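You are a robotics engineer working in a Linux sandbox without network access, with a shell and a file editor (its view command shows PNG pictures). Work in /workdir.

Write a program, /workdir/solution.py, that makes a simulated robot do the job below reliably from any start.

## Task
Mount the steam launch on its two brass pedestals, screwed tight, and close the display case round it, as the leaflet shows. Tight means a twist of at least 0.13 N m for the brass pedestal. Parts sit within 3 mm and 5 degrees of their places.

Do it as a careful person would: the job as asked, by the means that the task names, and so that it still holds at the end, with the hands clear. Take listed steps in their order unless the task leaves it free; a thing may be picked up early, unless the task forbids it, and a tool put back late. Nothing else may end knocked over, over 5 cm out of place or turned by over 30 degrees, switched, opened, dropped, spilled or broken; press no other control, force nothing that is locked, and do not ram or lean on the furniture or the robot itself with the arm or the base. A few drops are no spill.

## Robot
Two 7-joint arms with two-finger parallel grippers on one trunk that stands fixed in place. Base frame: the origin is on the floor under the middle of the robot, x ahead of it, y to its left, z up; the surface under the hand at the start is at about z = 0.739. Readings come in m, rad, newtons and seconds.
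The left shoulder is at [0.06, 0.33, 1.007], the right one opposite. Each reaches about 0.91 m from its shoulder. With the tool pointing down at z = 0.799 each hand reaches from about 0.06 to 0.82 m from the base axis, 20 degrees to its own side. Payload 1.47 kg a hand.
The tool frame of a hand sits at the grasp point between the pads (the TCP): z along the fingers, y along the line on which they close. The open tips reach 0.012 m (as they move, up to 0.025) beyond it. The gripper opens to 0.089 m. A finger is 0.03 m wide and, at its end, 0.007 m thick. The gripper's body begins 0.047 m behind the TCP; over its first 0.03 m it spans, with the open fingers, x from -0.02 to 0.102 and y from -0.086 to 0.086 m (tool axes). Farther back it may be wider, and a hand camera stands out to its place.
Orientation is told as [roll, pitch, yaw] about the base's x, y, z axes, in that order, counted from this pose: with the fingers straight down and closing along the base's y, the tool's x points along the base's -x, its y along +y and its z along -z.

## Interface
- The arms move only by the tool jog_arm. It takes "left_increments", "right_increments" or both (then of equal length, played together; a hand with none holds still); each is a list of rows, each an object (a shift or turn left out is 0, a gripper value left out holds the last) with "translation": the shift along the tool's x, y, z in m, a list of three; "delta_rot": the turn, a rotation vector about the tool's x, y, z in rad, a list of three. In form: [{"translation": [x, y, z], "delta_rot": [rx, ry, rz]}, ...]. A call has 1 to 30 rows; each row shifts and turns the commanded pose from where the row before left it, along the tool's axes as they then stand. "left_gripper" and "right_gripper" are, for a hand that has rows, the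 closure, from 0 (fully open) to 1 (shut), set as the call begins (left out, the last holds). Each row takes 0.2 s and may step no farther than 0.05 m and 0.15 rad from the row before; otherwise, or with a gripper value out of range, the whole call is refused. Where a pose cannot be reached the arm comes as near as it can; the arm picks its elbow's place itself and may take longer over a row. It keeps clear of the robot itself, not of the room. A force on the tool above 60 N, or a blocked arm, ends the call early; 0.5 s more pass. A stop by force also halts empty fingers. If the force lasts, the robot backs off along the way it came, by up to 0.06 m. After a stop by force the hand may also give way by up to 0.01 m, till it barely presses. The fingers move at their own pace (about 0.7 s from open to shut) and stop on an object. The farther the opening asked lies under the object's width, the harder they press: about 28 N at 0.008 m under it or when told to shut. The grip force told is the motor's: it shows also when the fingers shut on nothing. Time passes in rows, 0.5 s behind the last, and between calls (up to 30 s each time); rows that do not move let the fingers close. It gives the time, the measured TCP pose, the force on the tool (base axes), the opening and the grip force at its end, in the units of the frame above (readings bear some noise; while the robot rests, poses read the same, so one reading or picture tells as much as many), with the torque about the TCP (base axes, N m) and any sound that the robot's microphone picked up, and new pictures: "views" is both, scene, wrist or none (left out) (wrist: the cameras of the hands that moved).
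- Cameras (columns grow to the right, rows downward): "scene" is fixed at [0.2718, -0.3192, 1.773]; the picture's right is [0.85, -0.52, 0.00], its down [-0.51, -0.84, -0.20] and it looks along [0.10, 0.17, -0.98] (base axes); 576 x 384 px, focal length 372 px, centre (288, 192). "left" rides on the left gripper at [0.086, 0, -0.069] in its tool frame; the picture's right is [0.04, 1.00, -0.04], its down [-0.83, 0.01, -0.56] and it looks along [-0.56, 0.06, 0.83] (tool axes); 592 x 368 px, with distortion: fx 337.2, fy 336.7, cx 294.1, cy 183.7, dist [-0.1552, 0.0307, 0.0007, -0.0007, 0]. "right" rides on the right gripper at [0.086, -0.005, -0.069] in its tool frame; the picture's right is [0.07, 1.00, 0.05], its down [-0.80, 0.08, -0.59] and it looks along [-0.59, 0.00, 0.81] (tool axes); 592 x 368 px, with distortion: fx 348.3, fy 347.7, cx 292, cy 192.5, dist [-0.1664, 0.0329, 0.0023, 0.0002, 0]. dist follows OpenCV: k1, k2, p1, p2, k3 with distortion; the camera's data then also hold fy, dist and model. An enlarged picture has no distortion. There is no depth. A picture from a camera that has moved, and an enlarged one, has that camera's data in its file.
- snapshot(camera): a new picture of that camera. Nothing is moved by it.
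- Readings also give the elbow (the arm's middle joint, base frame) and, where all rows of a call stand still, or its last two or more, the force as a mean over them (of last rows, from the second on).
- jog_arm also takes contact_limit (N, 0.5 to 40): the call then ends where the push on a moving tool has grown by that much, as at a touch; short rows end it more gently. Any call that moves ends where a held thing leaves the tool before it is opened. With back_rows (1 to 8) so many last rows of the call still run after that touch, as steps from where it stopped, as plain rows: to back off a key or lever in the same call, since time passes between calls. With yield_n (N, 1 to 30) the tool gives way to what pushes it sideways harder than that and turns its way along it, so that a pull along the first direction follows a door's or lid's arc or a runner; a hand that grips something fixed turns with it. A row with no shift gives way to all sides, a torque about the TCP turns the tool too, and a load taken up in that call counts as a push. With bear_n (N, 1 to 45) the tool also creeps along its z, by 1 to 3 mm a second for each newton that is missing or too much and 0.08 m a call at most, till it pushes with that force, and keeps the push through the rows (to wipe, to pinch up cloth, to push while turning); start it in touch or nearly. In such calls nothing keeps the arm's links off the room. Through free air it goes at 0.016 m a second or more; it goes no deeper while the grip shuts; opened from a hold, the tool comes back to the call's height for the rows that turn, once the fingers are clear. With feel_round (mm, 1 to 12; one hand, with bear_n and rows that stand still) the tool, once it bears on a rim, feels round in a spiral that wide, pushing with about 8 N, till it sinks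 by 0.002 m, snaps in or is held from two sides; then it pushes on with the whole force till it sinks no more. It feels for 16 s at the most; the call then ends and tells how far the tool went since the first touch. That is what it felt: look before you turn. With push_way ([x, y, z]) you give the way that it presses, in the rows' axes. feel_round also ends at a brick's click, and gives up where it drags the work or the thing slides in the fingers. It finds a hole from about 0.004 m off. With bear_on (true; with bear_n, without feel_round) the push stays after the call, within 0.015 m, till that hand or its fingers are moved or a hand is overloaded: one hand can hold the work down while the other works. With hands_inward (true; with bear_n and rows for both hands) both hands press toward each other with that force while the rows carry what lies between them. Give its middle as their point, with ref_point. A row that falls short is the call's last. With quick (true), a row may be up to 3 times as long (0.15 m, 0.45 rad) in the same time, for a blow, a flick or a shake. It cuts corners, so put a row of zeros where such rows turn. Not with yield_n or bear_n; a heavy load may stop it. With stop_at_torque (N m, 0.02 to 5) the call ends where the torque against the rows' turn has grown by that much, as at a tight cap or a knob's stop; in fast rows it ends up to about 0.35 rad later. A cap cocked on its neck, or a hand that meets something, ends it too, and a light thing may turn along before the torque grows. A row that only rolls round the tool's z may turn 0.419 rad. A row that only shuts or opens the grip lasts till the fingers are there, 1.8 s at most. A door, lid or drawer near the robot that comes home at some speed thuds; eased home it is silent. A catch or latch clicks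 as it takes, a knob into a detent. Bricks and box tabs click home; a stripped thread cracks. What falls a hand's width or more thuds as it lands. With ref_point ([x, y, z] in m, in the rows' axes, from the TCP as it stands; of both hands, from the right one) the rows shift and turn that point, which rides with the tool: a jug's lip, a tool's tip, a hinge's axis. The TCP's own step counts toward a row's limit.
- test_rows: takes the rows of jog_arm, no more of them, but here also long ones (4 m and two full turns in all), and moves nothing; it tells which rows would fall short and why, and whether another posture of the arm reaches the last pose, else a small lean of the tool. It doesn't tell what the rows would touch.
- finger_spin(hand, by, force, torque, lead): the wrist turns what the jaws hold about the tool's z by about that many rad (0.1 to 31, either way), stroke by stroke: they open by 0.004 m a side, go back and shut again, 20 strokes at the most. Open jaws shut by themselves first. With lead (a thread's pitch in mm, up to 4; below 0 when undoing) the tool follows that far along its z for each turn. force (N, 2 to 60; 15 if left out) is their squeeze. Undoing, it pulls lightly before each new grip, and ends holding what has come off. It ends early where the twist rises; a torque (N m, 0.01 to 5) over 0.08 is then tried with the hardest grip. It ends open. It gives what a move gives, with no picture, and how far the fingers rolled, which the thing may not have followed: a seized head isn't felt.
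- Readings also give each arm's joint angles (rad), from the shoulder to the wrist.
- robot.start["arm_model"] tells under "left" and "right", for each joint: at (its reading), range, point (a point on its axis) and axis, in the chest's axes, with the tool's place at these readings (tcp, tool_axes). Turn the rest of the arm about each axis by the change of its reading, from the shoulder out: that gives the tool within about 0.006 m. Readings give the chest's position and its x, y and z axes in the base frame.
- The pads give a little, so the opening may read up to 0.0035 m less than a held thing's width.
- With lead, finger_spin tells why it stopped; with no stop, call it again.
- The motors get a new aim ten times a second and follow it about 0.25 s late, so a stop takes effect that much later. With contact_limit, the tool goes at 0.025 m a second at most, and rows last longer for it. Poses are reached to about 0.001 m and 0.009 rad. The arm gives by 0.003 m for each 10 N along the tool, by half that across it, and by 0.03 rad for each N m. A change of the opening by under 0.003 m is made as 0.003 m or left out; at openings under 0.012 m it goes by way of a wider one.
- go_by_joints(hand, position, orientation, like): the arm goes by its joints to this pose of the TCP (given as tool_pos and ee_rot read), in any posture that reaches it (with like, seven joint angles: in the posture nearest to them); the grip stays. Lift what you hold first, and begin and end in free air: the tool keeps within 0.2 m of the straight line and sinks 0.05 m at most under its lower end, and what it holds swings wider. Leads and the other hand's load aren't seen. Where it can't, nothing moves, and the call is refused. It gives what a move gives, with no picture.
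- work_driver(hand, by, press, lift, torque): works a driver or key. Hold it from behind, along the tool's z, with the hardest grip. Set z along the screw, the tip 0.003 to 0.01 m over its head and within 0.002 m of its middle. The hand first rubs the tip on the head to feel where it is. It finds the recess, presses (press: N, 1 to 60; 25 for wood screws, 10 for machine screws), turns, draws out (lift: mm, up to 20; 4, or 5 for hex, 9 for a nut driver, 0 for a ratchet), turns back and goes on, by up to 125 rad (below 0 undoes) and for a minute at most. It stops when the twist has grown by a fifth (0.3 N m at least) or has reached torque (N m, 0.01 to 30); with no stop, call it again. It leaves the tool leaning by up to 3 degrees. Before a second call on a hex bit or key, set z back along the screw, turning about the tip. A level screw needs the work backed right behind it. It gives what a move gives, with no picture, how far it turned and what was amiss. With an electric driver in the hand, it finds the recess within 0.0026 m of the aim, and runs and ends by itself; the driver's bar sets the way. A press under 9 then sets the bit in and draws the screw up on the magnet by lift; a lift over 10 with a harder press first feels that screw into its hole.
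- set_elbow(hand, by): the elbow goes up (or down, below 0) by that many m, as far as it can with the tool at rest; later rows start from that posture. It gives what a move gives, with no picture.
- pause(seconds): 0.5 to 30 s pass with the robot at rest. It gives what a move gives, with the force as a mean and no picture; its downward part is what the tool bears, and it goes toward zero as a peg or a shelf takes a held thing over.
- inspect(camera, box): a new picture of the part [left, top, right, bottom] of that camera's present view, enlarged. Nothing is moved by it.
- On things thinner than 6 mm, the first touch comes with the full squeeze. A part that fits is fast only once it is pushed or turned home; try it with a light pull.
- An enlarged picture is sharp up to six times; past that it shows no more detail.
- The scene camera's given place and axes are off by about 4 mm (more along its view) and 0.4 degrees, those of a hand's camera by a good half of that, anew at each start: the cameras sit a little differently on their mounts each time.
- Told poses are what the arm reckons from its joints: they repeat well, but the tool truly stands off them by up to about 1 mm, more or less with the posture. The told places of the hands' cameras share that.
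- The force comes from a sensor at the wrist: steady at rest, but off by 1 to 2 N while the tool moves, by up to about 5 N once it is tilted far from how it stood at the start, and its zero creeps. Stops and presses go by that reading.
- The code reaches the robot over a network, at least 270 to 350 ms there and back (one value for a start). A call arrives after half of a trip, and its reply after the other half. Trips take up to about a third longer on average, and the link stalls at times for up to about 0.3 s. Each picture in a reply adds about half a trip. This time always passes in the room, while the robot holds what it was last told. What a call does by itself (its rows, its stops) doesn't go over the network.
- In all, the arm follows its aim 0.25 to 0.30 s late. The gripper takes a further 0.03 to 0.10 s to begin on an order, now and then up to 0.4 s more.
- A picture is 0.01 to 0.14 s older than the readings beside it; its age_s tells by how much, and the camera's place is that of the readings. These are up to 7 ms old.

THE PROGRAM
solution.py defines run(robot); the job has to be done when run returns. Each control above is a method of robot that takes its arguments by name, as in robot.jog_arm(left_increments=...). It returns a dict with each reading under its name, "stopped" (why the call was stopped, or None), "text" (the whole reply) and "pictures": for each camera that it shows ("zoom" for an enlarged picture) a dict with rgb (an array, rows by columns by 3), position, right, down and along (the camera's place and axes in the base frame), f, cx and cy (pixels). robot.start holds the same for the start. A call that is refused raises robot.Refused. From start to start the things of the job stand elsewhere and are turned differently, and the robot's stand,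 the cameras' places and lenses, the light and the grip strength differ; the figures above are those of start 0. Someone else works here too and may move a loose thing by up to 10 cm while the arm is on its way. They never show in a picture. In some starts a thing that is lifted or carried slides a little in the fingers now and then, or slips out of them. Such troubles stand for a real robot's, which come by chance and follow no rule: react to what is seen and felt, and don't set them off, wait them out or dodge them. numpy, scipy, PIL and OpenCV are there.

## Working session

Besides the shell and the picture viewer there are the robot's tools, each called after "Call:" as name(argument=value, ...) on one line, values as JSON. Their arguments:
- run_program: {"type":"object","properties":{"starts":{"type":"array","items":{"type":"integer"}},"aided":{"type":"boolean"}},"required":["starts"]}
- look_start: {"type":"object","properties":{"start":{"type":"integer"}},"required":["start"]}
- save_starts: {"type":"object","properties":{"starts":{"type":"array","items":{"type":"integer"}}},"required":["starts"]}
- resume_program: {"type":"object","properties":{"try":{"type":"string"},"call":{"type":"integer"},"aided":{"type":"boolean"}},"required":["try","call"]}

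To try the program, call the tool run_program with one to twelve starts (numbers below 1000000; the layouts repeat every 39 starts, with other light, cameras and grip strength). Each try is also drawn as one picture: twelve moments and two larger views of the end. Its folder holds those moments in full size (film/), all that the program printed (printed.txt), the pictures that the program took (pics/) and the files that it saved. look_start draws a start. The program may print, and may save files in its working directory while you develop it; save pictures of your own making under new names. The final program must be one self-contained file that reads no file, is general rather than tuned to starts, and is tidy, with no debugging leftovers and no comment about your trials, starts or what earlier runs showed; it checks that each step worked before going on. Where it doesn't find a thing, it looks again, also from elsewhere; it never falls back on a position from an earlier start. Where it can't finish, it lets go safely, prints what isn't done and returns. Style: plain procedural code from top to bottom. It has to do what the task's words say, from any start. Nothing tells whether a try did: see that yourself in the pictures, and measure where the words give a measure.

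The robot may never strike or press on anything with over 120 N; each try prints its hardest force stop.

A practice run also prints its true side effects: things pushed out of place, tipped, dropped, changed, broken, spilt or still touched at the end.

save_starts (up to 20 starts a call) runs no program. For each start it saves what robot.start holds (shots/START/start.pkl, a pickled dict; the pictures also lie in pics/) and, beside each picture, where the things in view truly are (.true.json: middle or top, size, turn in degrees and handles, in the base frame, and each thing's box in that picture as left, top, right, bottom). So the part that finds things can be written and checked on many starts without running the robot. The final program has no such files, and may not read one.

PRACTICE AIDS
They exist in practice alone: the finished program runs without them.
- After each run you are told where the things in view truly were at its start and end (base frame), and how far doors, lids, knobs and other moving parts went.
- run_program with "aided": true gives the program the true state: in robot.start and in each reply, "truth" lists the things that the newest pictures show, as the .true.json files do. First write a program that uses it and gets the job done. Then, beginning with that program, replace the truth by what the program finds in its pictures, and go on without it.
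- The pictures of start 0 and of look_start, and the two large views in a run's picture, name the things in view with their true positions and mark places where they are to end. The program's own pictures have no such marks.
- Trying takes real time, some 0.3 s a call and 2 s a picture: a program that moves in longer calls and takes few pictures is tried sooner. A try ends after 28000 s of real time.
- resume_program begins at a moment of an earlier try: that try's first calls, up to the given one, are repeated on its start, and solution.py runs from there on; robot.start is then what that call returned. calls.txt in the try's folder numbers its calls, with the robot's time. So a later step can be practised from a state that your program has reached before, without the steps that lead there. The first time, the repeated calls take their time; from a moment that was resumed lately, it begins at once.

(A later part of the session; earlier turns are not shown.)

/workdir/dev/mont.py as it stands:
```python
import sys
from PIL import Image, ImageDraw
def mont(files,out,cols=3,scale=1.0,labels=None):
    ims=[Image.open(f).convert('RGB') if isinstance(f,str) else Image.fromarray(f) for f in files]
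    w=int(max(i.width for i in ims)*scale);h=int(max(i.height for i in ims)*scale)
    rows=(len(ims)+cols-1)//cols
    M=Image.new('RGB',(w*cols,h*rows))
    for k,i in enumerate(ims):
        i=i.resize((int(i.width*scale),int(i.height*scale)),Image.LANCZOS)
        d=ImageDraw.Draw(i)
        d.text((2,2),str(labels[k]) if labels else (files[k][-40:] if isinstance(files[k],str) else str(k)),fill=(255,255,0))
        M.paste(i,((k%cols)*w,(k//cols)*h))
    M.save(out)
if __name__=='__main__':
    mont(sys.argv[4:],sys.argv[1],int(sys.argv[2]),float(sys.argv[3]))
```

```bash
cd /workdir/dev; ls; wc -l src/*; cat src/00_head.py src/10_geom.py src/20_arm.py
```

```text
devtail.py
exp1.py
exp2.py
exp3.py
lib0.py
m1.py
m2.py
m3.py
m4.py
meas.py
mk.sh
mont.py
shapes0.py
show.py
src
   21 src/00_head.py
   69 src/10_geom.py
  140 src/20_arm.py
   68 src/30_solids.py
   90 src/35_things.py
   91 src/40_camera.py
  114 src/50_fit.py
  189 src/60_plan.py
  782 total
"""Mount the steam launch on its pedestals and close the display case round it."""
import cv2
import numpy as np
from scipy import ndimage
from scipy.spatial import ConvexHull
from scipy.spatial.transform import Rotation

MM = 0.001
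X, Y, Z = np.eye(3)
HANDS = ("left", "right")
TOOL_DOWN = np.diag([-1.0, 1.0, -1.0])
FULL_OPENING = 0.0888

# All that the program has learnt so far: readings, aims, camera corrections and the things found.
known = {}


class Trouble(Exception):
    """A step did not work out."""


# ---------------------------------------------------------------- geometry

def unit(v):
    v = np.asarray(v, float)
    return v / np.maximum(np.linalg.norm(v, axis=-1, keepdims=True), 1e-12)


def pose(rotation, position):
    out = np.eye(4)
    out[:3, :3] = rotation
    out[:3, 3] = position
    return out


def shift(v):
    return pose(np.eye(3), v)


def turn(vector):
    return pose(cv2.Rodrigues(np.array(vector, float))[0], (0, 0, 0))


def turn_about(point, vector):
    return shift(point) @ turn(vector) @ shift(-np.asarray(point))


def nudge(values):
    return pose(turn(values[3:])[:3, :3], values[:3])


def inverse(frame):
    return pose(frame[:3, :3].T, -frame[:3, :3].T @ frame[:3, 3])


def carry(frame, points):
    return np.asarray(points) @ frame[:3, :3].T + frame[:3, 3]


def turn_of(frame):
    return Rotation.from_matrix(frame[:3, :3]).as_rotvec()


def heading(v):
    return np.arctan2(v[1], v[0])


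def level(angle):
    return np.array([np.cos(angle), np.sin(angle), 0.0])


def wrap(angle):
    return (angle + np.pi) % (2 * np.pi) - np.pi


def angle_between(a, b):
    return np.arctan2(np.linalg.norm(np.cross(a, b)), np.dot(a, b))


def apart(a, b):
    """Distance and angle between two poses."""
    return np.linalg.norm(a[:3, 3] - b[:3, 3]), np.linalg.norm(turn_of(inverse(a) @ b))


def between(a, b, share):
    out = a @ turn(share * turn_of(inverse(a) @ b))
    out[:3, 3] += share * (b[:3, 3] - a[:3, 3])
    return out


# ---------------------------------------------------------------- the arms

def measure_arm(start, hand):
    """The arm's joints, tool and link lengths with all joints at zero, in the base frame."""
    model = start["arm_model"][hand]
    moved = shift(start["chest position"])
    points, axes = [], []
    for point, axis, at in zip(model["point"], model["axis"], model["at"]):
        points.append(carry(moved, point))
        axes.append(moved[:3, :3] @ unit(axis))
        moved = moved @ turn_about(point, -at * unit(axis))
    tool = moved @ pose(Rotation.from_matrix(np.transpose(model["tool_axes"])).as_matrix(), model["tcp"])
    return {"points": np.array(points), "axes": np.array(axes), "tool": tool, "range": np.array(model["range"]),
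            "upper": points[3] - points[1], "fore": points[5] - points[3], "wrist": tool[:3, 3] - points[5]}


def arm_at(hand, joints):
    """Elbow, wrist and tool pose at these joint angles."""
    arm = known["arm"][hand]
    moved, places = np.eye(4), []
    for point, axis, angle in zip(arm["points"], arm["axes"], joints):
        places.append(carry(moved, point))
        moved = moved @ turn_about(point, angle * axis)
    return places[3], places[5], moved @ arm["tool"]


def postures(hand, tools):
    """For each tool pose, with the elbow up: joint angles, reach to spare, elbow and wrist."""
    arm = known["arm"][hand]
    tools = np.reshape(tools, (-1, 4, 4))
    shoulder = arm["points"][1]
    upper, fore = np.linalg.norm(arm["upper"]), np.linalg.norm(arm["fore"])
    upper_lean, fore_lean = (np.arctan2(arm[link][0], arm[link][2]) for link in ("upper", "fore"))
    along = tools[:, :3, 2]
    heel = tools[:, :3, 3] - arm["wrist"][2] * along - shoulder
    forearm = unit(heel * (1, 1, 0))
    for _ in range(10):
        hinge = unit(np.cross(forearm, along))
        inward = np.cross(hinge, along)
        wrist = heel - arm["wrist"][0] * inward
        span = np.linalg.norm(wrist, axis=1)
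        outward = unit(wrist * (1, 1, 0))
        slope = np.arccos(wrist[:, 2] / span)
        upper_slope = slope - np.arccos(np.clip((upper ** 2 + span ** 2 - fore ** 2) / (2 * upper * span), -1, 1))
        fore_slope = slope + np.arccos(np.clip((fore ** 2 + span ** 2 - upper ** 2) / (2 * fore * span), -1, 1))
        pitch = (fore_slope - fore_lean)[:, None]
        forearm = np.sin(pitch) * outward + np.cos(pitch) * Z
    side = np.cross(Z, outward)

    def signed(a, b, axis):
        return np.arctan2(np.sum(np.cross(a, b) * axis, 1), np.sum(a * b, 1))

    joints = np.stack([np.arctan2(outward[:, 1], outward[:, 0]), upper_slope - upper_lean, 0 * span,
                       pitch[:, 0] - upper_slope + upper_lean, signed(side, hinge, forearm),
                       signed(forearm, along, hinge), signed(-inward, tools[:, :3, 0], along)], 1)
    joints *= np.sign(arm["axes"].sum(1))
    elbow = upper * (np.sin(upper_slope)[:, None] * outward + np.cos(upper_slope)[:, None] * Z)
    return joints, upper + fore - span, elbow + shoulder, wrist + shoulder


def act(control, **arguments):
    reply = getattr(known["robot"], control)(**arguments)
    known["reading"].update(reply)
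    return reply


def tool_pose(hand):
    reading = known["reading"]
    return pose(Rotation.from_euler("xyz", reading[hand + "_ee_rot"]).as_matrix() @ TOOL_DOWN,
                reading[hand + "_tool_pos"])


def opening(hand):
    return known["reading"][hand + "_grip_width"]


def force(hand):
    return np.array(known["reading"][hand + "_contact_force"])


def follow(hand, path, width=None, **options):
    """Send one row for each pose of the path. True if nothing stopped it."""
    if width is not None:
        options[hand + "_gripper"] = float(np.clip(1 - width / FULL_OPENING, 0, 1))
    for first in range(0, len(path), 30):
        rows = []
        for goal in path[first:first + 30]:
            step = inverse(known["aim"][hand]) @ goal
            rows.append({"translation": step[:3, 3].round(7).tolist(), "delta_rot": turn_of(step).round(7).tolist()})
            known["aim"][hand] = goal
        reply = act("jog_arm", **{hand + "_increments": rows}, **options)
        if reply["stopped"] or "out of reach" in reply["text"]:
            known["aim"][hand] = tool_pose(hand)
            return False
    return True


def line(a, b, step=0.04, swing=0.13):
    distance, angle = apart(a, b)
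    count = max(1, int(np.ceil(max(distance / step, angle / swing))))
    return [between(a, b, (i + 1) / count) for i in range(count)]


def move(hand, goal, step=0.04, swing=0.13, **options):
    return follow(hand, line(known["aim"][hand], goal, step, swing), **options)


def set_fingers(hand, width):
    follow(hand, [known["aim"][hand]], width)


def swing_to(hand, goal):
    """Go by the joints to the pose, ending with the elbow up."""
    limits = known["arm"][hand]["range"]
    joints = np.clip(postures(hand, goal)[0][0], limits[:, 0], limits[:, 1])
    angles = Rotation.from_matrix(goal[:3, :3] @ TOOL_DOWN).as_euler("xyz")
    try:
        reply = act("go_by_joints", hand=hand, position=goal[:3, 3].tolist(), orientation=angles.tolist(),
                    like=joints.tolist())
    except known["robot"].Refused:
        return False
    known["aim"][hand] = tool_pose(hand) if reply["stopped"] else goal
    return not reply["stopped"]


def camera_pose(picture):
    axes = np.transpose([picture["right"], picture["down"], picture["along"]])
    return pose(Rotation.from_matrix(axes).as_matrix(), picture["position"])


def wake(robot):
    start = robot.start
    known.clear()
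    known.update(robot=robot, reading=dict(start), lens=start["pictures"], size=1.0, at={}, held={},
                 fix={camera: np.zeros(7) for camera in start["pictures"]},
                 arm={hand: measure_arm(start, hand) for hand in HANDS})
    known["aim"] = {hand: tool_pose(hand) for hand in HANDS}
    known["mount"] = {hand: inverse(tool_pose(hand)) @ camera_pose(start["pictures"][hand]) for hand in HANDS}
```

```bash
cd /workdir/dev; cat src/30_solids.py src/35_things.py src/40_camera.py
```

```text
# ---------------------------------------------------------------- shapes

def hull_planes(points):
    return np.unique(ConvexHull(np.reshape(points, (-1, 3))).equations.round(7), axis=0)


def loft(rings, paint, convex=True):
    """A solid through anticlockwise rings of points (mm): its edges, faces and convex pieces."""
    rings = np.array(rings, float) * MM
    ahead = np.roll(rings, -1, 1)
    areas = np.cross(ahead[1:] - rings[:-1], rings[1:] - ahead[:-1]) / 2
    sides = unit(areas)
    caps = [unit(np.cross(rings[i], ahead[i]).sum(0)) * np.ones_like(rings[:1]) for i in (0, -1)]
    faces = np.concatenate([-caps[0], sides, caps[1]])
    round_edges = np.stack([rings, ahead, faces[1:], faces[:-1]], 2).reshape(-1, 4, 3)
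    up_edges = np.stack([rings[:-1], rings[1:], np.roll(sides, 1, 1), sides], 2).reshape(-1, 4, 3)
    pieces = [rings] if convex else [rings[i:i + 2] for i in range(len(rings) - 1)]
    return {"rings": rings, "edges": np.concatenate([round_edges, up_edges]), "paint": paint,
            "pieces": [hull_planes(piece) for piece in pieces]}


def prism(outline, low, high, paint):
    outline = np.array(outline, float)
    if cv2.contourArea(outline.astype(np.float32), True) < 0:
        outline = outline[::-1]
    return loft([[(x, y, z) for x, y in outline] for z in (low, high)], paint)


def block(xs, ys, zs, paint):
    return prism([(xs[0], ys[0]), (xs[1], ys[0]), (xs[1], ys[1]), (xs[0], ys[1])], *zs, paint)


def slab(half_length, half_width, low, high, paint):
    return block((-half_length, half_length), (-half_width, half_width), (low, high), paint)


def turned(x, profile, paint, sides=24, convex=True):
    """A solid of revolution about an upright axis at x; the profile lists (radius, height)."""
    angles = (np.arange(sides) + 0.5) * 2 * np.pi / sides
    return loft([[(x + r * np.cos(a), r * np.sin(a), z) for a in angles] for r, z in profile], paint, convex)


def hidden(eye, points, pieces):
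    """Which points lie behind or within one of the convex pieces, as seen from the eye."""
    out = np.zeros(len(points), bool)
    for planes in pieces:
        at_eye = planes[:, :3] @ eye + planes[:, 3] + 0.05 * MM
        slope = (points - eye) @ planes[:, :3].T
        share = -at_eye / np.where(slope == 0, 1e-12, slope)
        enters = np.where(slope < 0, share, 0).max(1)
        leaves = np.where(slope >= 0, share, 1).min(1)
        out |= np.maximum(enters, 0) < np.minimum(leaves, 1)
    return out


def tip_length(width):
    """How far the finger tips reach beyond the TCP at this opening."""
    return np.sqrt(0.055 ** 2 - (width / 2 - 0.009) ** 2) - 0.0297


def finger_pieces(width):
    """The fingers, a little oversize, in the tool's frame."""
    gap, tip = width / 2 / MM - 1.5, tip_length(width) / MM + 2
    return [hull_planes(MM * np.array([(x, side * (gap + y), tip - z) for x in (-18, 18) for y, z in
                                       ((0, 0), (10, 0), (22, 25), (48, 55), (48, 80), (0, 80))]))
            for side in (-1, 1)]


# The kit's parts in mm at nominal size; known["size"] scales them all alike.
# Base: x along its length, name plate toward -y. Launch: x toward the bow. z is up and 0 at the bottom.
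FLOOR, POST_TOP, POST_X, POST_Y, STUD_X, STUD_TOP = 20.8, 132.7, 127.06, 49.32, 42.6, 30.2
FOOT_RADIUS, FOOT_HEIGHT, PEDESTAL_HEIGHT = 12.35, 10.5, 30.45
KEEL, DECK, BEAM, ROOF, FUNNEL_X = 13.5, 41.2, 45.0, 57.7, 9.45
PANE_LENGTH, PANE_HEIGHT, PANE_THICKNESS = {"short pane": 89.95, "long pane": 245.4}, 110.9, 2.88
LID_TOP, KNOB_RADIUS, KNOB_TOP = 11.2, 10.4, 31.3
BOARD_THICKNESS = 11.5


def base_shape():
    half, groove, back = 7.63, 1.67, 3.83
    post = [(half, half), (-half, half), (-half, groove), (-back, groove), (-back, -groove), (-half, -groove),
            (-half, -half), (-groove, -half), (-groove, -back), (groove, -back), (groove, -half), (half, -half)]
    return ([slab(144, 66.3, 0, 8.4, "mahogany"), slab(138.6, 60.6, 8.4, FLOOR, "mahogany")]
            + [prism([(i * (POST_X + x), j * (POST_Y + y)) for x, y in post], FLOOR, POST_TOP, "mahogany")
               for i in (-1, 1) for j in (-1, 1)]
            + [turned(i * STUD_X, [(2.4, FLOOR), (2.4, STUD_TOP - 1.4), (1.45, STUD_TOP)], "steel", 16)
               for i in (-1, 1)])


def pedestal_shape():
    neck = [(8.55, 11.45), (5.68, 15.25), (5.12, 21), (6.17, 25.8), (7.6, 27.5), (7.6, PEDESTAL_HEIGHT)]
    return [turned(0, [(FOOT_RADIUS, 0), (FOOT_RADIUS, FOOT_HEIGHT), (11.4, 11.45)], "brass", 12),
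            turned(0, neck, "brass", convex=False),
            turned(0, [(3.8, PEDESTAL_HEIGHT - 1), (3.8, PEDESTAL_HEIGHT)], "brass", 16)]


def launch_shape():
    along = [-1, -.98, -.93, -.84, -.72, -.55, -.3, 0, .25, .45, .62, .78, .9, .97, 1]
    breadth = [1.7, 6.4, 11.3, 15.65, 18.9, 21.3, 22.4, 22.5, 22.1, 20.65, 17.9, 13.5, 8.35, 3.6, 0.3]
    along, breadth = np.r_[along, along[::-1]], np.r_[np.negative(breadth), breadth[::-1]]
    lines = [np.c_[along * np.where(along < 0, stern, bow), breadth * share, np.full(len(along), z)]
             for stern, bow, share, z in ((73, 82, 0.2, 15.9), (80, 88, 0.62, 20), (87.9, 91.9, 0.86, 27.3),
                                          (95.2, 95.2, 1, DECK))]
    return [loft(lines[:3], "green"), dict(loft(lines[2:], "white"), top="deck"),
            block((-75.8, 79.4), (-3.2, 3.2), (KEEL, 17), "green"),
            block((-62.3, -17.3), (-12.9, 12.9), (DECK, 56.1), "cabin"),
            block((-64.3, -15.25), (-14.45, 14.45), (56.1, ROOF), "white"),
            block((-9, 26.15), (-8.1, 8.1), (DECK, 48.1), "white"),
            block((45.55, 60.4), (-7.25, 7.25), (DECK, 44.4), "mahogany"),
            turned(FUNNEL_X, [(4.8, 48.1), (4.8, 73), (6.2, 76.8)], "brass", 16, convex=False),
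            turned(77.8, [(2, DECK), (2, 47.3)], "brass", 8),
            *(turned(i * STUD_X, [(0.6, 0), (1.6, 2.5), (1.6, KEEL)], "brass", 8) for i in (-1, 1))]


def lid_shape():
    knob = [(8.3, LID_TOP), (8.3, 13), (4, 15.5), (4, 21), (KNOB_RADIUS, 22.6), (KNOB_RADIUS, 29.8), (8.9, KNOB_TOP)]
    return [slab(140.2, 62.5, 0, LID_TOP, "mahogany"), turned(0, knob, "brass", convex=False),
            *(block((i * 11.4, i * 121.2), (-43.4, 43.4), (LID_TOP - 1, LID_TOP + 0.04), "window") for i in (-1, 1))]


def board_shape():
    return [slab(156.4, 369.5, -BOARD_THICKNESS, 0, "felt"), block((-97.5, -75), (0, 112), (0, 20.5), "oak"),
            block((-69, -47), (272, 324), (0, 14), "oak"), block((84, 106), (272, 324), (0, 14), "oak"),
            block((56, 114), (193, 245), (0, 14), "oak")]


SHAPES = {"base": base_shape(), "pedestal": pedestal_shape(), "launch": launch_shape(), "lid": lid_shape(),
          "board": board_shape(),
          **{kind: [slab(length / 2, PANE_THICKNESS / 2, 0, PANE_HEIGHT, "glass")]
             for kind, length in PANE_LENGTH.items()}}


def kind_of(name):
    return name.rstrip(" 12")


def shape_of(name):
    return SHAPES[kind_of(name)]


def sized(millimetres):
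    return np.asarray(millimetres, float) * MM * known["size"]


def spot(frame, millimetres):
    """A point of a part, given in its nominal mm, in the base frame."""
    return carry(frame, sized(millimetres))


def place(frame, points):
    """Points of a shape, at the parts' present size, in the base frame."""
    return carry(frame, np.asarray(points) * known["size"])


def things_but(*names):
    return [(shape_of(name), frame) for name, frame in known["at"].items() if name not in names]


# ---------------------------------------------------------------- cameras

def as_view(picture, camera):
    view = {"rgb": picture["rgb"], "camera": camera, "told": camera_pose(picture),
            "focal": np.array([picture["f"], picture.get("fy", picture["f"])]),
            "centre": np.array([picture["cx"], picture["cy"]]) - 0.5, "dist": picture.get("dist")}
    if camera in HANDS:
        view.update(tool=view["told"] @ inverse(known["mount"][camera]), width=opening(camera))
    return view


def eye_of(view):
    return view["told"] @ nudge(known["fix"][view["camera"]][:6])


def focal_of(view):
    return view["focal"] * (1 + known["fix"][view["camera"]][6])


def through_lens(view, local):
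    """Pixels of points that are given in the camera's frame."""
    flat = local[..., :2] / np.maximum(local[..., 2:], 0.01)
    if view["dist"] is not None:
        k1, k2, p1, p2 = view["dist"][:4]
        x, y = flat[..., 0], flat[..., 1]
        r2 = np.minimum(x * x + y * y, 4)
        radial = 1 + k1 * r2 + k2 * r2 * r2
        flat = np.stack([x * radial + 2 * p1 * x * y + p2 * (r2 + 2 * x * x),
                         y * radial + p1 * (r2 + 2 * y * y) + 2 * p2 * x * y], -1)
    return np.where(local[..., 2:] > 0.01, flat * focal_of(view) + view["centre"], -1e4)


def project(view, points):
    return through_lens(view, carry(inverse(eye_of(view)), points))


def rays(view, pixels):
    flat = (np.reshape(pixels, (-1, 2)) - view["centre"]) / focal_of(view)
    if view["dist"] is not None:
        flat = cv2.undistortPointsIter(flat[:, None], np.eye(3), np.array(view["dist"], float), None, None,
                                       (cv2.TERM_CRITERIA_COUNT, 30, 0))[:, 0]
    return unit(np.c_[flat, np.ones(len(flat))]) @ eye_of(view)[:3, :3].T


def in_frame(view, pixels, margin=2):
    height, width = view["rgb"].shape[:2]
    return np.all((pixels >= margin) & (pixels <= np.array([width, height]) - 1 - margin), -1)


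def sample(image, pixels):
    flat = np.reshape(pixels, (-1, pixels.shape[-2], 2)).astype(np.float32)
    parts = [cv2.remap(image, flat[i:i + 30000], None, cv2.INTER_LINEAR, borderMode=cv2.BORDER_REPLICATE)
             for i in range(0, len(flat), 30000)]
    return np.concatenate(parts).reshape(pixels.shape[:-1] + image.shape[2:])


def behind_fingers(view, points):
    if "tool" not in view:
        return np.zeros(len(points), bool)
    if "fingers" not in view:
        view["fingers"] = finger_pieces(view["width"])
    to_tool = inverse(view["tool"])
    return hidden(carry(to_tool, eye_of(view)[:3, 3]), carry(to_tool, points), view["fingers"])


def foreseen_view(camera):
    """The camera's present view, without a new picture."""
    view = as_view(known["lens"][camera], camera)
    if camera in HANDS:
        view.update(tool=tool_pose(camera), told=tool_pose(camera) @ known["mount"][camera])
    return view


def snapshot(camera):
    return as_view(act("snapshot", camera=camera)["pictures"][camera], camera)


def close_up(camera, points, margin=0.01):
    """An enlarged picture of the points with a margin (m) round them."""
    view = foreseen_view(camera)
    points = np.reshape(points, (-1, 3))
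    pixels = project(view, points)
    size = np.array(view["rgb"].shape[1::-1])
    border = margin * view["focal"][0] / np.linalg.norm(points - view["told"][:3, 3], axis=1).min()
    low, high = np.clip(pixels.min(0) - border, 0, size), np.clip(pixels.max(0) + border, 0, size)
    half = np.maximum((high - low) / 2, size / 14)
    middle = np.clip((low + high) / 2, half, size - half)
    box = [int(round(edge)) for edge in (*(middle - half), *(middle + half))]
    return as_view(act("inspect", camera=camera, box=box)["pictures"]["zoom"], camera)
```

```bash
cd /workdir/dev; cat src/50_fit.py src/60_plan.py devtail.py exp3.py mk.sh show.py
```

```text
# ---------------------------------------------------------------- fitting shapes to edges

CAMERA_SPREAD = (0.002, 0.002, 0.005, 0.004, 0.004, 0.004, 0.004)
LOOSE = (0.01, 0.01, 0.01, 0.2, 0.2, 0.2)
LEVEL = (0.01, 0.01, 0.01, 0.0001, 0.0001, 0.2)


def behind(view, points, shape, frame):
    to_shape = inverse(frame)
    pieces = [piece for solid in shape if solid["paint"] != "glass" for piece in solid["pieces"]]
    return hidden(carry(to_shape, eye_of(view)[:3, 3]) / known["size"], carry(to_shape, points) / known["size"], pieces)


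def visible_edges(view, shape, frame, others):
    """Points, some pixels apart, on those edges of the shape that the view shows, and the edges' directions."""
    edges = np.concatenate([solid["edges"] for solid in shape])
    clear = np.concatenate([np.full(len(solid["edges"]), solid["paint"] == "glass") for solid in shape])
    eye = carry(inverse(frame), eye_of(view)[:3, 3]) / known["size"]
    sight = eye - edges[:, :2].mean(1)
    facing = np.einsum("nk,nfk->nf", sight, edges[:, 2:]) > 0
    sharp = np.sum(edges[:, 2] * edges[:, 3], 1) < 0.75
    shown = (facing[:, 0] != facing[:, 1]) | (facing[:, 0] & sharp) | clear
    spans = edges[:, 1] - edges[:, 0]
    lengths = view["focal"][0] * np.linalg.norm(np.cross(spans, unit(sight)), axis=1) / np.linalg.norm(sight, axis=1)
    ends = np.cumsum(lengths * shown)
    marks = np.arange(2.0, ends[-1], 5.0)
    which = np.searchsorted(ends, marks)
    shares = 1 - (ends[which] - marks) / lengths[which]
    points = edges[which, 0] + shares[:, None] * spans[which]
    keep = np.flatnonzero(in_frame(view, project(view, place(frame, points)), 4))
    spots = place(frame, points[keep])
    covered = behind_fingers(view, spots)
    for other_shape, other_frame in [(shape, frame), *others]:
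        covered |= behind(view, spots, other_shape, other_frame)
    keep = keep[~covered]
    return points[keep], unit(spans[which[keep]]), which[keep], shares[keep]


def edge_marks(view, shape, frame, others, reach):
    """For points on the shape's edges, the steps in colour that lie across them within reach (m)."""
    points, directions, which, shares = visible_edges(view, shape, frame, others)
    if len(points) < 3:
        return None
    spots = place(frame, points)
    pixels = project(view, spots)
    tangents = unit(project(view, place(frame, points + 0.2 * MM * directions)) - pixels)
    normals = tangents[:, ::-1] * (1, -1)
    grain = np.linalg.norm(spots - eye_of(view)[:3, 3], axis=1) / view["focal"][0]
    half = int(np.clip(reach / np.median(grain), 3, 70)) + 3
    offsets = np.arange(-half, half + 1.0)
    image = view["rgb"].astype(np.float32)
    across = pixels[:, None] + offsets[:, None] * normals[:, None]
    profile = np.mean([sample(image, across + k * tangents[:, None]) for k in (-2.4, -1.2, 0, 1.2, 2.4)], 0)
    slope = np.linalg.norm(ndimage.gaussian_filter1d(profile, 0.9, axis=1, order=1), axis=2)
    strength = slope / (ndimage.gaussian_filter1d(profile.mean(2), 2, axis=1) + 40)
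    left, middle, right = slope[:, :-2], slope[:, 1:-1], slope[:, 2:]
    peaks = (middle > left) & (middle >= right)
    finer = np.where(peaks, 0.5 * (left - right) / np.minimum(left - 2 * middle + right, -1e-6), 0)
    weights = peaks * np.clip((strength[:, 1:-1] - 0.012) / 0.06, 0, 1)
    best = np.argsort(-weights, 1)[:, :8]
    return {"view": view, "points": points, "pixels": pixels, "normals": normals, "grain": grain,
            "which": which, "shares": shares,
            "at": np.take_along_axis(offsets[1:-1] + finer, best, 1), "weights": np.take_along_axis(weights, best, 1)}


def pull_of_edges(marks, offsets, blur):
    """Where the near steps in colour pull each point (pixels), and how surely."""
    width = np.maximum(blur / marks["grain"], 0.7)[:, None]
    near = marks["weights"] * np.exp(-0.5 * ((marks["at"] - offsets[:, None]) / width) ** 2)
    total = near.sum(1)
    return (near * marks["at"]).sum(1) / np.maximum(total, 1e-9), total / (total + 0.25)


def fit(name, frame, views, doubt, freedom, calibrate=None):
    """Lay a part's shape on the edges in the views, from a frame that is up to doubt (m) off.

    freedom tells how far it may shift along and turn about its own axes. With calibrate, that hand's camera
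    and the parts' size are corrected too. Gives the frame and the share of its edges that were seen.
    """
    shape, others = shape_of(name), things_but(name)
    middle = sized((0, 0, max(solid["rings"][..., 2].max() for solid in shape) / MM / 2))
    spread, values = np.array(freedom, float), np.zeros(6)
    if calibrate:
        spread = np.r_[spread, CAMERA_SPREAD, 0.05]
        values = np.r_[values, known["fix"][calibrate], known["size"] - 1]

    def adopt(trial):
        if calibrate:
            known["fix"][calibrate], known["size"] = trial[6:13], 1 + trial[13]
        return frame @ shift(middle) @ nudge(trial[:6]) @ shift(-middle)

    def offsets(trial):
        moved = adopt(trial)
        return np.concatenate([np.sum((project(m["view"], place(moved, m["points"])) - m["pixels"]) * m["normals"], 1)
                               for m in found])

    support = 0.0
    for blur in np.geomspace(doubt, 0.15 * MM, int(np.log2(doubt / MM) + 5)):
        found = [marks for view in views if (marks := edge_marks(view, shape, adopt(values), others, 3 * blur))]
        if not found:
            return frame, 0.0
        marks = {key: np.concatenate([m[key] for m in found]) for key in ("grain", "at", "weights")}
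        now = offsets(values)
        slopes = np.transpose([offsets(values + step) - now for step in 1e-6 * np.eye(len(values))]) / 1e-6
        for _ in range(12):
            wanted, sure = pull_of_edges(marks, now, blur)
            weights = sure / np.maximum(2 * blur / marks["grain"], 1.5) ** 2
            change = np.linalg.solve(slopes.T @ (slopes * weights[:, None]) + np.diag(spread ** -2),
                                     slopes.T @ (weights * (wanted - now)) - values * spread ** -2)
            values, now = values + change, now + slopes @ change
        support = np.mean(sure > 0.25)
    return adopt(values), support


# ---------------------------------------------------------------- room to move

def other(hand):
    return HANDS[1 - HANDS.index(hand)]


def hand_balls(hand, width):
    """Balls (x, y, z, radius) that fill the gripper and its camera, in the tool's frame."""
    gap, tip = width / 2 / MM, tip_length(width) / MM
    layers = ((3.5, 3.5, 3.5, 11.5, 5), (11, 4.5, 4.5, 10.5, 4), (20, 6, 6, 9, 3), (30, 8, 8, 7, 2),
              (43, 15, 14, 3, 2), (60, 21, 20, 0, 1))
    balls = [(x, side * (gap + out), tip - back, radius) for back, out, radius, span, count in layers
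             for x in np.linspace(-span, span, count) for side in (-1, 1)]
    balls += [(0, side * y, z, radius) for side in (-1, 1)
              for y, z, radius in ((gap / 2 + 33, tip - 85, 20), (10, -67, 21), (28, -67, 21), (22, -92, 33))]
    balls += [(0, 0, -125, 42), (0, 0, -165, 45), (0, 0, -205, 48), (0, 0, -247, 50)]
    camera = carry(known["mount"][hand], -0.015 * Z) / MM
    return MM * np.array(balls + [(*camera, 26), (*(camera + (35, 0, -130)) / 2, 13)])


def arm_balls(hand, tools, width, elbow, wrist):
    """Centres of the balls that fill hand and arm at each tool pose, and their radii."""
    balls = hand_balls(hand, width)
    centres = np.einsum("nij,kj->nki", tools[:, :3, :3], balls[:, :3]) + tools[:, None, :3, 3]
    hinge = unit(np.cross(wrist - tools[:, :3, 3], tools[:, :3, 2]))
    links = [wrist + 0.05 * hinge, wrist - 0.05 * hinge] + [wrist + s * (elbow - wrist) for s in np.linspace(0, 1, 5)]
    return np.concatenate([centres, np.stack(links, 1)], 1), np.r_[balls[:, 3], 0.05, 0.05, np.full(5, 0.06)]


def distance_to(points, things):
    """About how far each point is from the nearest of the things."""
    nearest = np.full(points.shape[:-1], 1.0)
    for shape, frame in things:
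        local = carry(inverse(frame), points) / known["size"]
        for solid in shape:
            corners = solid["rings"].reshape(-1, 3)
            beyond = np.maximum(corners.min(0) - local, local - corners.max(0))
            away = np.linalg.norm(np.maximum(beyond, 0), axis=-1) + np.minimum(beyond.max(-1), 0)
            near = away < 0.03
            if near.any():
                closer = np.min([(local[near] @ p[:, :3].T + p[:, 3]).max(1) for p in solid["pieces"]], 0)
                away[near] = np.maximum(away[near], closer)
            nearest = np.minimum(nearest, away)
    return nearest


def outline_points(name):
    """Points along the edges of the box round a part, in its frame."""
    corners = np.concatenate([solid["rings"].reshape(-1, 3) for solid in shape_of(name)]) * known["size"]
    axes = [np.linspace(low, high, int((high - low) / 0.03) + 2) for low, high in zip(corners.min(0), corners.max(0))]
    return np.stack(np.meshgrid(*axes), -1).reshape(-1, 3)


def room(hand, tools, width, ignore=(), load=None, mind_other=False):
    """For each tool pose, the gap between the arm (and the load's points, in the tool's frame) and all else."""
    tools = np.reshape(tools, (-1, 4, 4))
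    centres, radii = arm_balls(hand, tools, width, *postures(hand, tools)[2:])
    if load is not None:
        centres = np.concatenate([np.einsum("nij,kj->nki", tools[:, :3, :3], load) + tools[:, None, :3, 3], centres], 1)
        radii = np.r_[np.zeros(len(load)), radii]
    gaps = distance_to(centres, things_but(*ignore) + known["surroundings"]) - radii
    for side in HANDS:
        column = centres[:, :-7] - known["arm"][side]["points"][1]
        column[..., 2] = np.maximum(column[..., 2], 0)
        gaps[:, :-7] = np.minimum(gaps[:, :-7], np.linalg.norm(column, axis=-1) - 0.1 - radii[:-7])
    if mind_other:
        elbow, wrist, tool = arm_at(other(hand), known["reading"][other(hand) + "_joint angles"])
        theirs, their_radii = arm_balls(other(hand), tool[None], opening(other(hand)), elbow[None], wrist[None])
        between_arms = np.linalg.norm(centres[:, :, None] - theirs[0], axis=-1) - their_radii
        gaps = np.minimum(gaps, between_arms.min(2) - radii - 0.02)
    return gaps.min(1)


def ease(hand, tools):
    """For each tool pose, how well the arm reaches it: under 0 not at all, 1 with all to spare."""
    joints, spare, _, wrist = postures(hand, tools)
    out = np.linalg.norm((wrist - known["arm"][hand]["points"][1])[:, :2], axis=1)
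    return np.min([(spare - 0.004) / 0.04, (out - 0.13) / 0.1, (2.75 - joints[:, 3]) / 0.3,
                   (2.0 - np.abs(joints[:, 0])) / 0.3, (1.9 - np.abs(joints[:, 4])) / 0.4,
                   (joints[:, 5] - 0.3) / 0.3, (2.7 - joints[:, 5]) / 0.3,
                   (3.02 - np.abs(joints[:, 6])) / 0.2, np.ones(len(spare))], 0)


def raised(frame, height):
    return shift(height * Z) @ frame


def load_points(hand):
    if hand not in known["held"]:
        return None
    name, grip = known["held"][hand]
    return carry(grip, outline_points(name))


def way_to(hand, goal):
    """Poses that lead to the goal: up, round as the joints would go, and down, no higher than needed."""
    start, load = known["aim"][hand], load_points(hand)
    first, last = np.array(known["reading"][hand + "_joint angles"]), postures(hand, goal)[0][0]
    count = int(np.abs(last - first).max() / 0.12 + apart(start, goal)[0] / 0.06) + 2
    swing = [start] + [arm_at(hand, joints)[2] for joints in np.linspace(first, last, count)[1:-1]] + [goal]
    ends = room(hand, [start, goal], opening(hand), load=load, mind_other=True)
    best = None
    for height in min(start[2, 3], goal[2, 3]) + np.arange(0, 0.33, 0.025):
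        corners = np.array([raised(frame, max(0, height - frame[2, 3])) for frame in swing])
        for _ in range(3):
            _, spare, _, wrist = postures(hand, corners)
            inward = unit((known["arm"][hand]["points"][1] - wrist) * (1, 1, 0))
            corners[:, :3, 3] += inward * np.maximum(0.004 - spare, 0)[:, None]
        corners = [start, *corners, goal]
        path = [frame for a, b in zip(corners, corners[1:]) if sum(apart(a, b)) > 1e-6 for frame in line(a, b, 0.02)]
        if not path:
            return [goal]
        places = np.array(path)[:, :3, 3]
        wanted = np.min([gap - 0.003 + 0.1 * np.linalg.norm((places - end[:3, 3])[:, :2], axis=1)
                         for gap, end in zip(ends, (start, goal))], 0)
        lack = np.max(np.minimum(wanted, 0.03) - room(hand, path, opening(hand), load=load, mind_other=True))
        if best is None or lack < best[0] - 0.001:
            best = lack, path
        if lack <= 0:
            break
    if best[0] > 0.02:
        raise Trouble(f"the {hand} hand finds no free way")
    return thinned(start, best[1])


def thinned(start, path):
    """As few poses of the path as make rows of an allowed length."""
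    kept = [start]
    for frame, following in zip(path, path[1:]):
        distance, angle = apart(kept[-1], following)
        if distance > 0.042 or angle > 0.14 or angle_between(frame[:3, 3] - kept[-1][:3, 3],
                                                               following[:3, 3] - frame[:3, 3]) > 0.6:
            kept.append(frame)
    return kept[1:] + path[-1:]


def travel(hand, goal, width=None):
    if not follow(hand, way_to(hand, goal) + [goal], width):
        raise Trouble(f"the {hand} hand was stopped on its way")


def park(hand):
    side = 1 if hand == "left" else -1
    shoulder = known["arm"][hand]["points"][1]
    poses = [shift(shoulder + (0.24, side * 0.16, 0.06)) @ turn(yaw * Z) @ pose(TOOL_DOWN, (0, 0, 0))
             for yaw in np.arange(0, 6.2, 0.3)]
    if apart(known["aim"][hand], poses[0])[0] > 0.02:
        travel(hand, poses[np.argmin(effort(hand, poses) - 2 * ease(hand, poses))])


def effort(hand, tools):
    """How far the joint that turns most has to go to each tool pose."""
    return np.abs(postures(hand, tools)[0] - known["reading"][hand + "_joint angles"]).max(1)


def viewing_pose(hand, target, way, slant, distance):
    """The tool pose whose camera looks at the target, heading that way and slanting off the vertical."""
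    along = np.sin(slant) * level(way) - np.cos(slant) * Z
    right = level(way + np.pi / 2)
    eye = pose(np.transpose([right, np.cross(along, right), along]), target - distance * along)
    return eye @ turn(-0.1 * X) @ inverse(known["mount"][hand])


def go_to_see(hand, name, points, distance, slant, way=None, unlike=()):
    """Bring the hand's camera to a free view of the points. Gives the heading of that view."""
    points = np.reshape(points, (-1, 3))
    target = points.mean(0)
    options = np.array([(w, max(slant + s, 0.05), distance + d) for w in np.arange(0, 6.2, np.pi / 12) + (way or 0)
                        for s in (0, -0.2, 0.2, 0.4) for d in (0, 0.05, 0.12)])
    poses = np.array([viewing_pose(hand, target, *option) for option in options])
    easy = ease(hand, poses)
    usable = np.flatnonzero((easy > 0.1) & (room(hand, poses, opening(hand), mind_other=True) > 0.025))
    if not len(usable):
        raise Trouble(f"the {hand} hand finds no view of the {name}")
    options, poses = options[usable], poses[usable]
    cost = 0.12 * effort(hand, poses) - 0.3 * easy[usable] + 1.5 * np.abs(options[:, 1] - slant) + 4 * options[:, 2]
    if way is not None:
        cost += np.abs(wrap(options[:, 0] - way))
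    for earlier in unlike:
        cost += 1.5 * np.maximum(0, 1.4 - np.abs(wrap(options[:, 0] - earlier)))
    for i in np.argsort(cost)[:40]:
        view = {"told": poses[i] @ known["mount"][hand], "camera": hand}
        covered = [behind(view, points, shape, frame) for shape, frame in things_but(name)]
        cost[i] -= 3 * (1 - np.mean(np.any(covered, 0)))
    best = np.argmin(cost)
    travel(hand, poses[best])
    return options[best, 0]


# ---- development helpers
import pickle, time
np.set_printoptions(precision=4, suppress=True, linewidth=160)
LOG = []
_act = act
def act(control, **a):
    try:
        r = _act(control, **a)
    except known['robot'].Refused as e:
        print('REFUSED', control, e); raise
    LOG.append((control, a, {k: v for k, v in r.items() if k != 'pictures'}))
    if r['stopped']: print('   [%d] stop:' % len(LOG), r['stopped'][:150])
    return r
def extra():
    return [l for l in known['reading']['text'].split('\n') if not l.startswith(('left_', 'right_', 'chest', 'left joints', 'right joints'))]
def truth(name):
    return [t for t in known['reading']['truth'] if t['name'] == name]

VIEWS=[]
_snapshot,_close_up=snapshot,close_up
def _keep(v):
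    v['call']=len(LOG); v['at']={k:f.copy() for k,f in known['at'].items()}; v['held']=dict(known['held']); VIEWS.append(v); return v
def snapshot(*a,**k): return _keep(_snapshot(*a,**k))
def close_up(*a,**k): return _keep(_close_up(*a,**k))
def state(): return {k:v for k,v in known.items() if k!='robot'}
def checkpoint(tag):
    import copy
    print('== checkpoint',tag,'call',len(LOG)+known.get('call0',0),'t',known['reading']['time_s'])
    pickle.dump(dict(state(),call0=len(LOG)+known.get('call0',0)),open('ck_%s.pkl'%tag,'wb'))
def resume(robot,path):
    known.clear(); known.update(pickle.load(open(path,'rb')),robot=robot); known['reading'].update(robot.start)
def dump():
    pickle.dump((VIEWS,state(),LOG),open('data.pkl','wb'))
def mm(v): return np.round(np.array(v)*1000,2)
def rel(a,b):
    e=inverse(a)@b; return '%s mm %s mrad'%(mm(e[:3,3]),np.round(turn_of(e)*1000,1))
def truth_frames(T=None):
    out={};n={}
    names={'display case base':'base','model steam launch':'launch','display case lid':'lid','brass pedestal':'pedestal','long pane':'long pane','short pane':'short pane','display case project board':'board'}
    for t in (T or known['reading']['truth']):
        k=names.get(t['name'])
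        if not k: continue
        F=shift(t['centre'])@turn(Z*np.radians(t['yaw']))
        if k=='board': F=F@turn(Z*np.pi/2)@shift(Z*(.0117-t['size'][2]/2))
        else: F=F@turn(X*np.radians(t['tilt'] if 'pane' not in k else 0))@shift(-Z*t['size'][2]/2)
        if k in('pedestal','long pane','short pane'): n[k]=n.get(k,0)+1; k+=' %d'%n[k]
        out[k]=F
    return out
def setup():
    known['at']=truth_frames(); known['size']=truth('display case base')[0]['size'][0]/.288
    known['surroundings']=[([slab(2000,2000,-100,-BOARD_THICKNESS,'table')],known['at']['board'])]
def calib(h):
    B=known['at']['base'];V=[];ways=[]
    for sl in(.7,.3,.7,.5):
        ways.append(go_to_see(h,'base',spot(B,(0,0,70)),.33,sl,unlike=ways))
        V.append(close_up(h,carry(B,outline_points('base')),.005))
    B,s=fit('base',B,V,.004,LEVEL,calibrate=h)
    print(h,'calib',s,mm(known['fix'][h]),known['size'],rel(known['at']['base'],B),np.round(ways,1));known['at']['base']=B
def run(robot):
  try:
    wake(robot);setup()
    park('left');calib('right');park('right');calib('left')
    h='left';names=[n for n in known['at'] if 'pane' in n]
    P=np.concatenate([carry(known['at'][n],outline_points(n)) for n in names]);V=[];ways=[]
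    for w in(1.57,.5,3):
        go_to_see(h,'',P.mean(0)+.03*Z,.3,.45,way=w);V.append(close_up(h,P))
    for n in names:
        F,s=fit(n,known['at'][n],V,.003,LOOSE);print(n,s,rel(known['at'][n],F));known['at'][n]=F
    checkpoint('a')
  finally: dump()
#!/bin/bash
cd /workdir/dev; cat $(ls src/*.py | grep -v 99_) devtail.py "$@" > ../solution.py; python3 -m py_compile ../solution.py
from PIL import Image
import glob,sys
sys.path.insert(0,'/workdir/dev')
from mont import mont
import numpy as np
d=sorted(glob.glob('/workdir/runs/*'))[-1] if sys.argv[1]=='last' else glob.glob('/workdir/runs/'+sys.argv[1]+'*')[0]
f=sorted(glob.glob(d+'/pics/*.png'))[3:]
a=int(sys.argv[2]) if len(sys.argv)>2 else 0
b=int(sys.argv[3]) if len(sys.argv)>3 else 999
cols=int(sys.argv[4]) if len(sys.argv)>4 else 3
sc=float(sys.argv[5]) if len(sys.argv)>5 else 1
f=f[a:b]
mont([np.array(Image.open(x).convert('RGB').rotate(0 if 'scene' in x else 180)) for k,x in enumerate(f)],'/tmp/m.png',cols,sc,labels=[x.split('/')[-1] for x in f])
print(d,len(f))
```

```bash
cd /workdir; ls runs shots | head -80; ls runs/010_start16 runs/010_start16/pics; cat runs/010_start16/calls.txt | head -30; cat start0/pics/000_scene.json | head -50
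```

```text
runs:
002_start1
004_start6
005_start6
006_start4
008_start0
009_start1
009_start26
010_start16

shots:
0
1
10
11
1170
1171
12
13
15
16
17
18
19
2
20
21
22
23
24
25
26
27
28
29
3
30
31
32
33
34
35
36
37
38
39
4
40
41
42
43
45
51
53
54
6
7
78
79
8
80
81
9
runs/010_start16:
calls.txt
ck_a.pkl
data.pkl
film
film.png
pics
printed.txt
solution.py

runs/010_start16/pics:
000_left.json
000_left.png
000_right.json
000_right.png
000_scene.json
000_scene.png
004_zoom.json
004_zoom.png
006_zoom.json
006_zoom.png
009_zoom.json
009_zoom.png
011_zoom.json
011_zoom.png
016_zoom.json
016_zoom.png
019_zoom.json
019_zoom.png
022_zoom.json
022_zoom.png
025_zoom.json
025_zoom.png
028_zoom.json
028_zoom.png
030_zoom.json
030_zoom.png
033_zoom.json
033_zoom.png
1 3.0 s jog_arm
2 5.3 s jog_arm
3 5.6 s inspect
4 9.7 s jog_arm
5 10.0 s inspect
6 16.1 s jog_arm
7 16.4 s inspect
8 21.1 s jog_arm
9 21.4 s inspect
10 27.0 s jog_arm
11 31.1 s jog_arm
12 31.4 s inspect
13 35.5 s jog_arm
14 35.8 s inspect
15 42.3 s jog_arm
16 42.6 s inspect
17 47.3 s jog_arm
18 47.6 s inspect
19 53.0 s jog_arm
20 53.3 s inspect
21 57.1 s jog_arm
22 57.5 s inspect
23 62.8 s jog_arm
24 63.1 s inspect
{"position": [0.2718, -0.3192, 1.773], "right": [0.8548, -0.5189, 0.0], "down": [-0.5083, -0.8374, -0.2009], "along": [0.1042, 0.1717, -0.9796], "f": 372.4, "cx": 288.0, "cy": 192.0, "age_s": 0.024}
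```

View /workdir/start0/pics/000_scene.png

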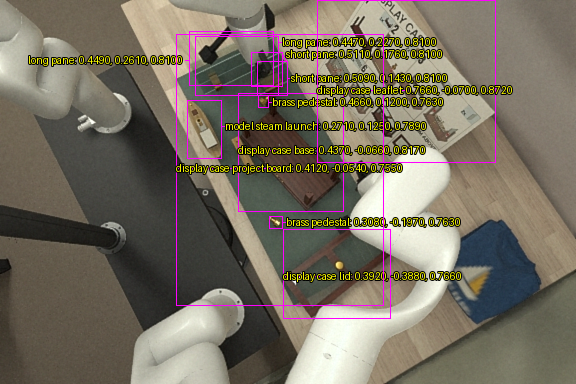

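```bash
cd /workdir/dev; python3 show.py last 0 12 3 0.8
```

```text
/workdir/runs/010_start16 11
```

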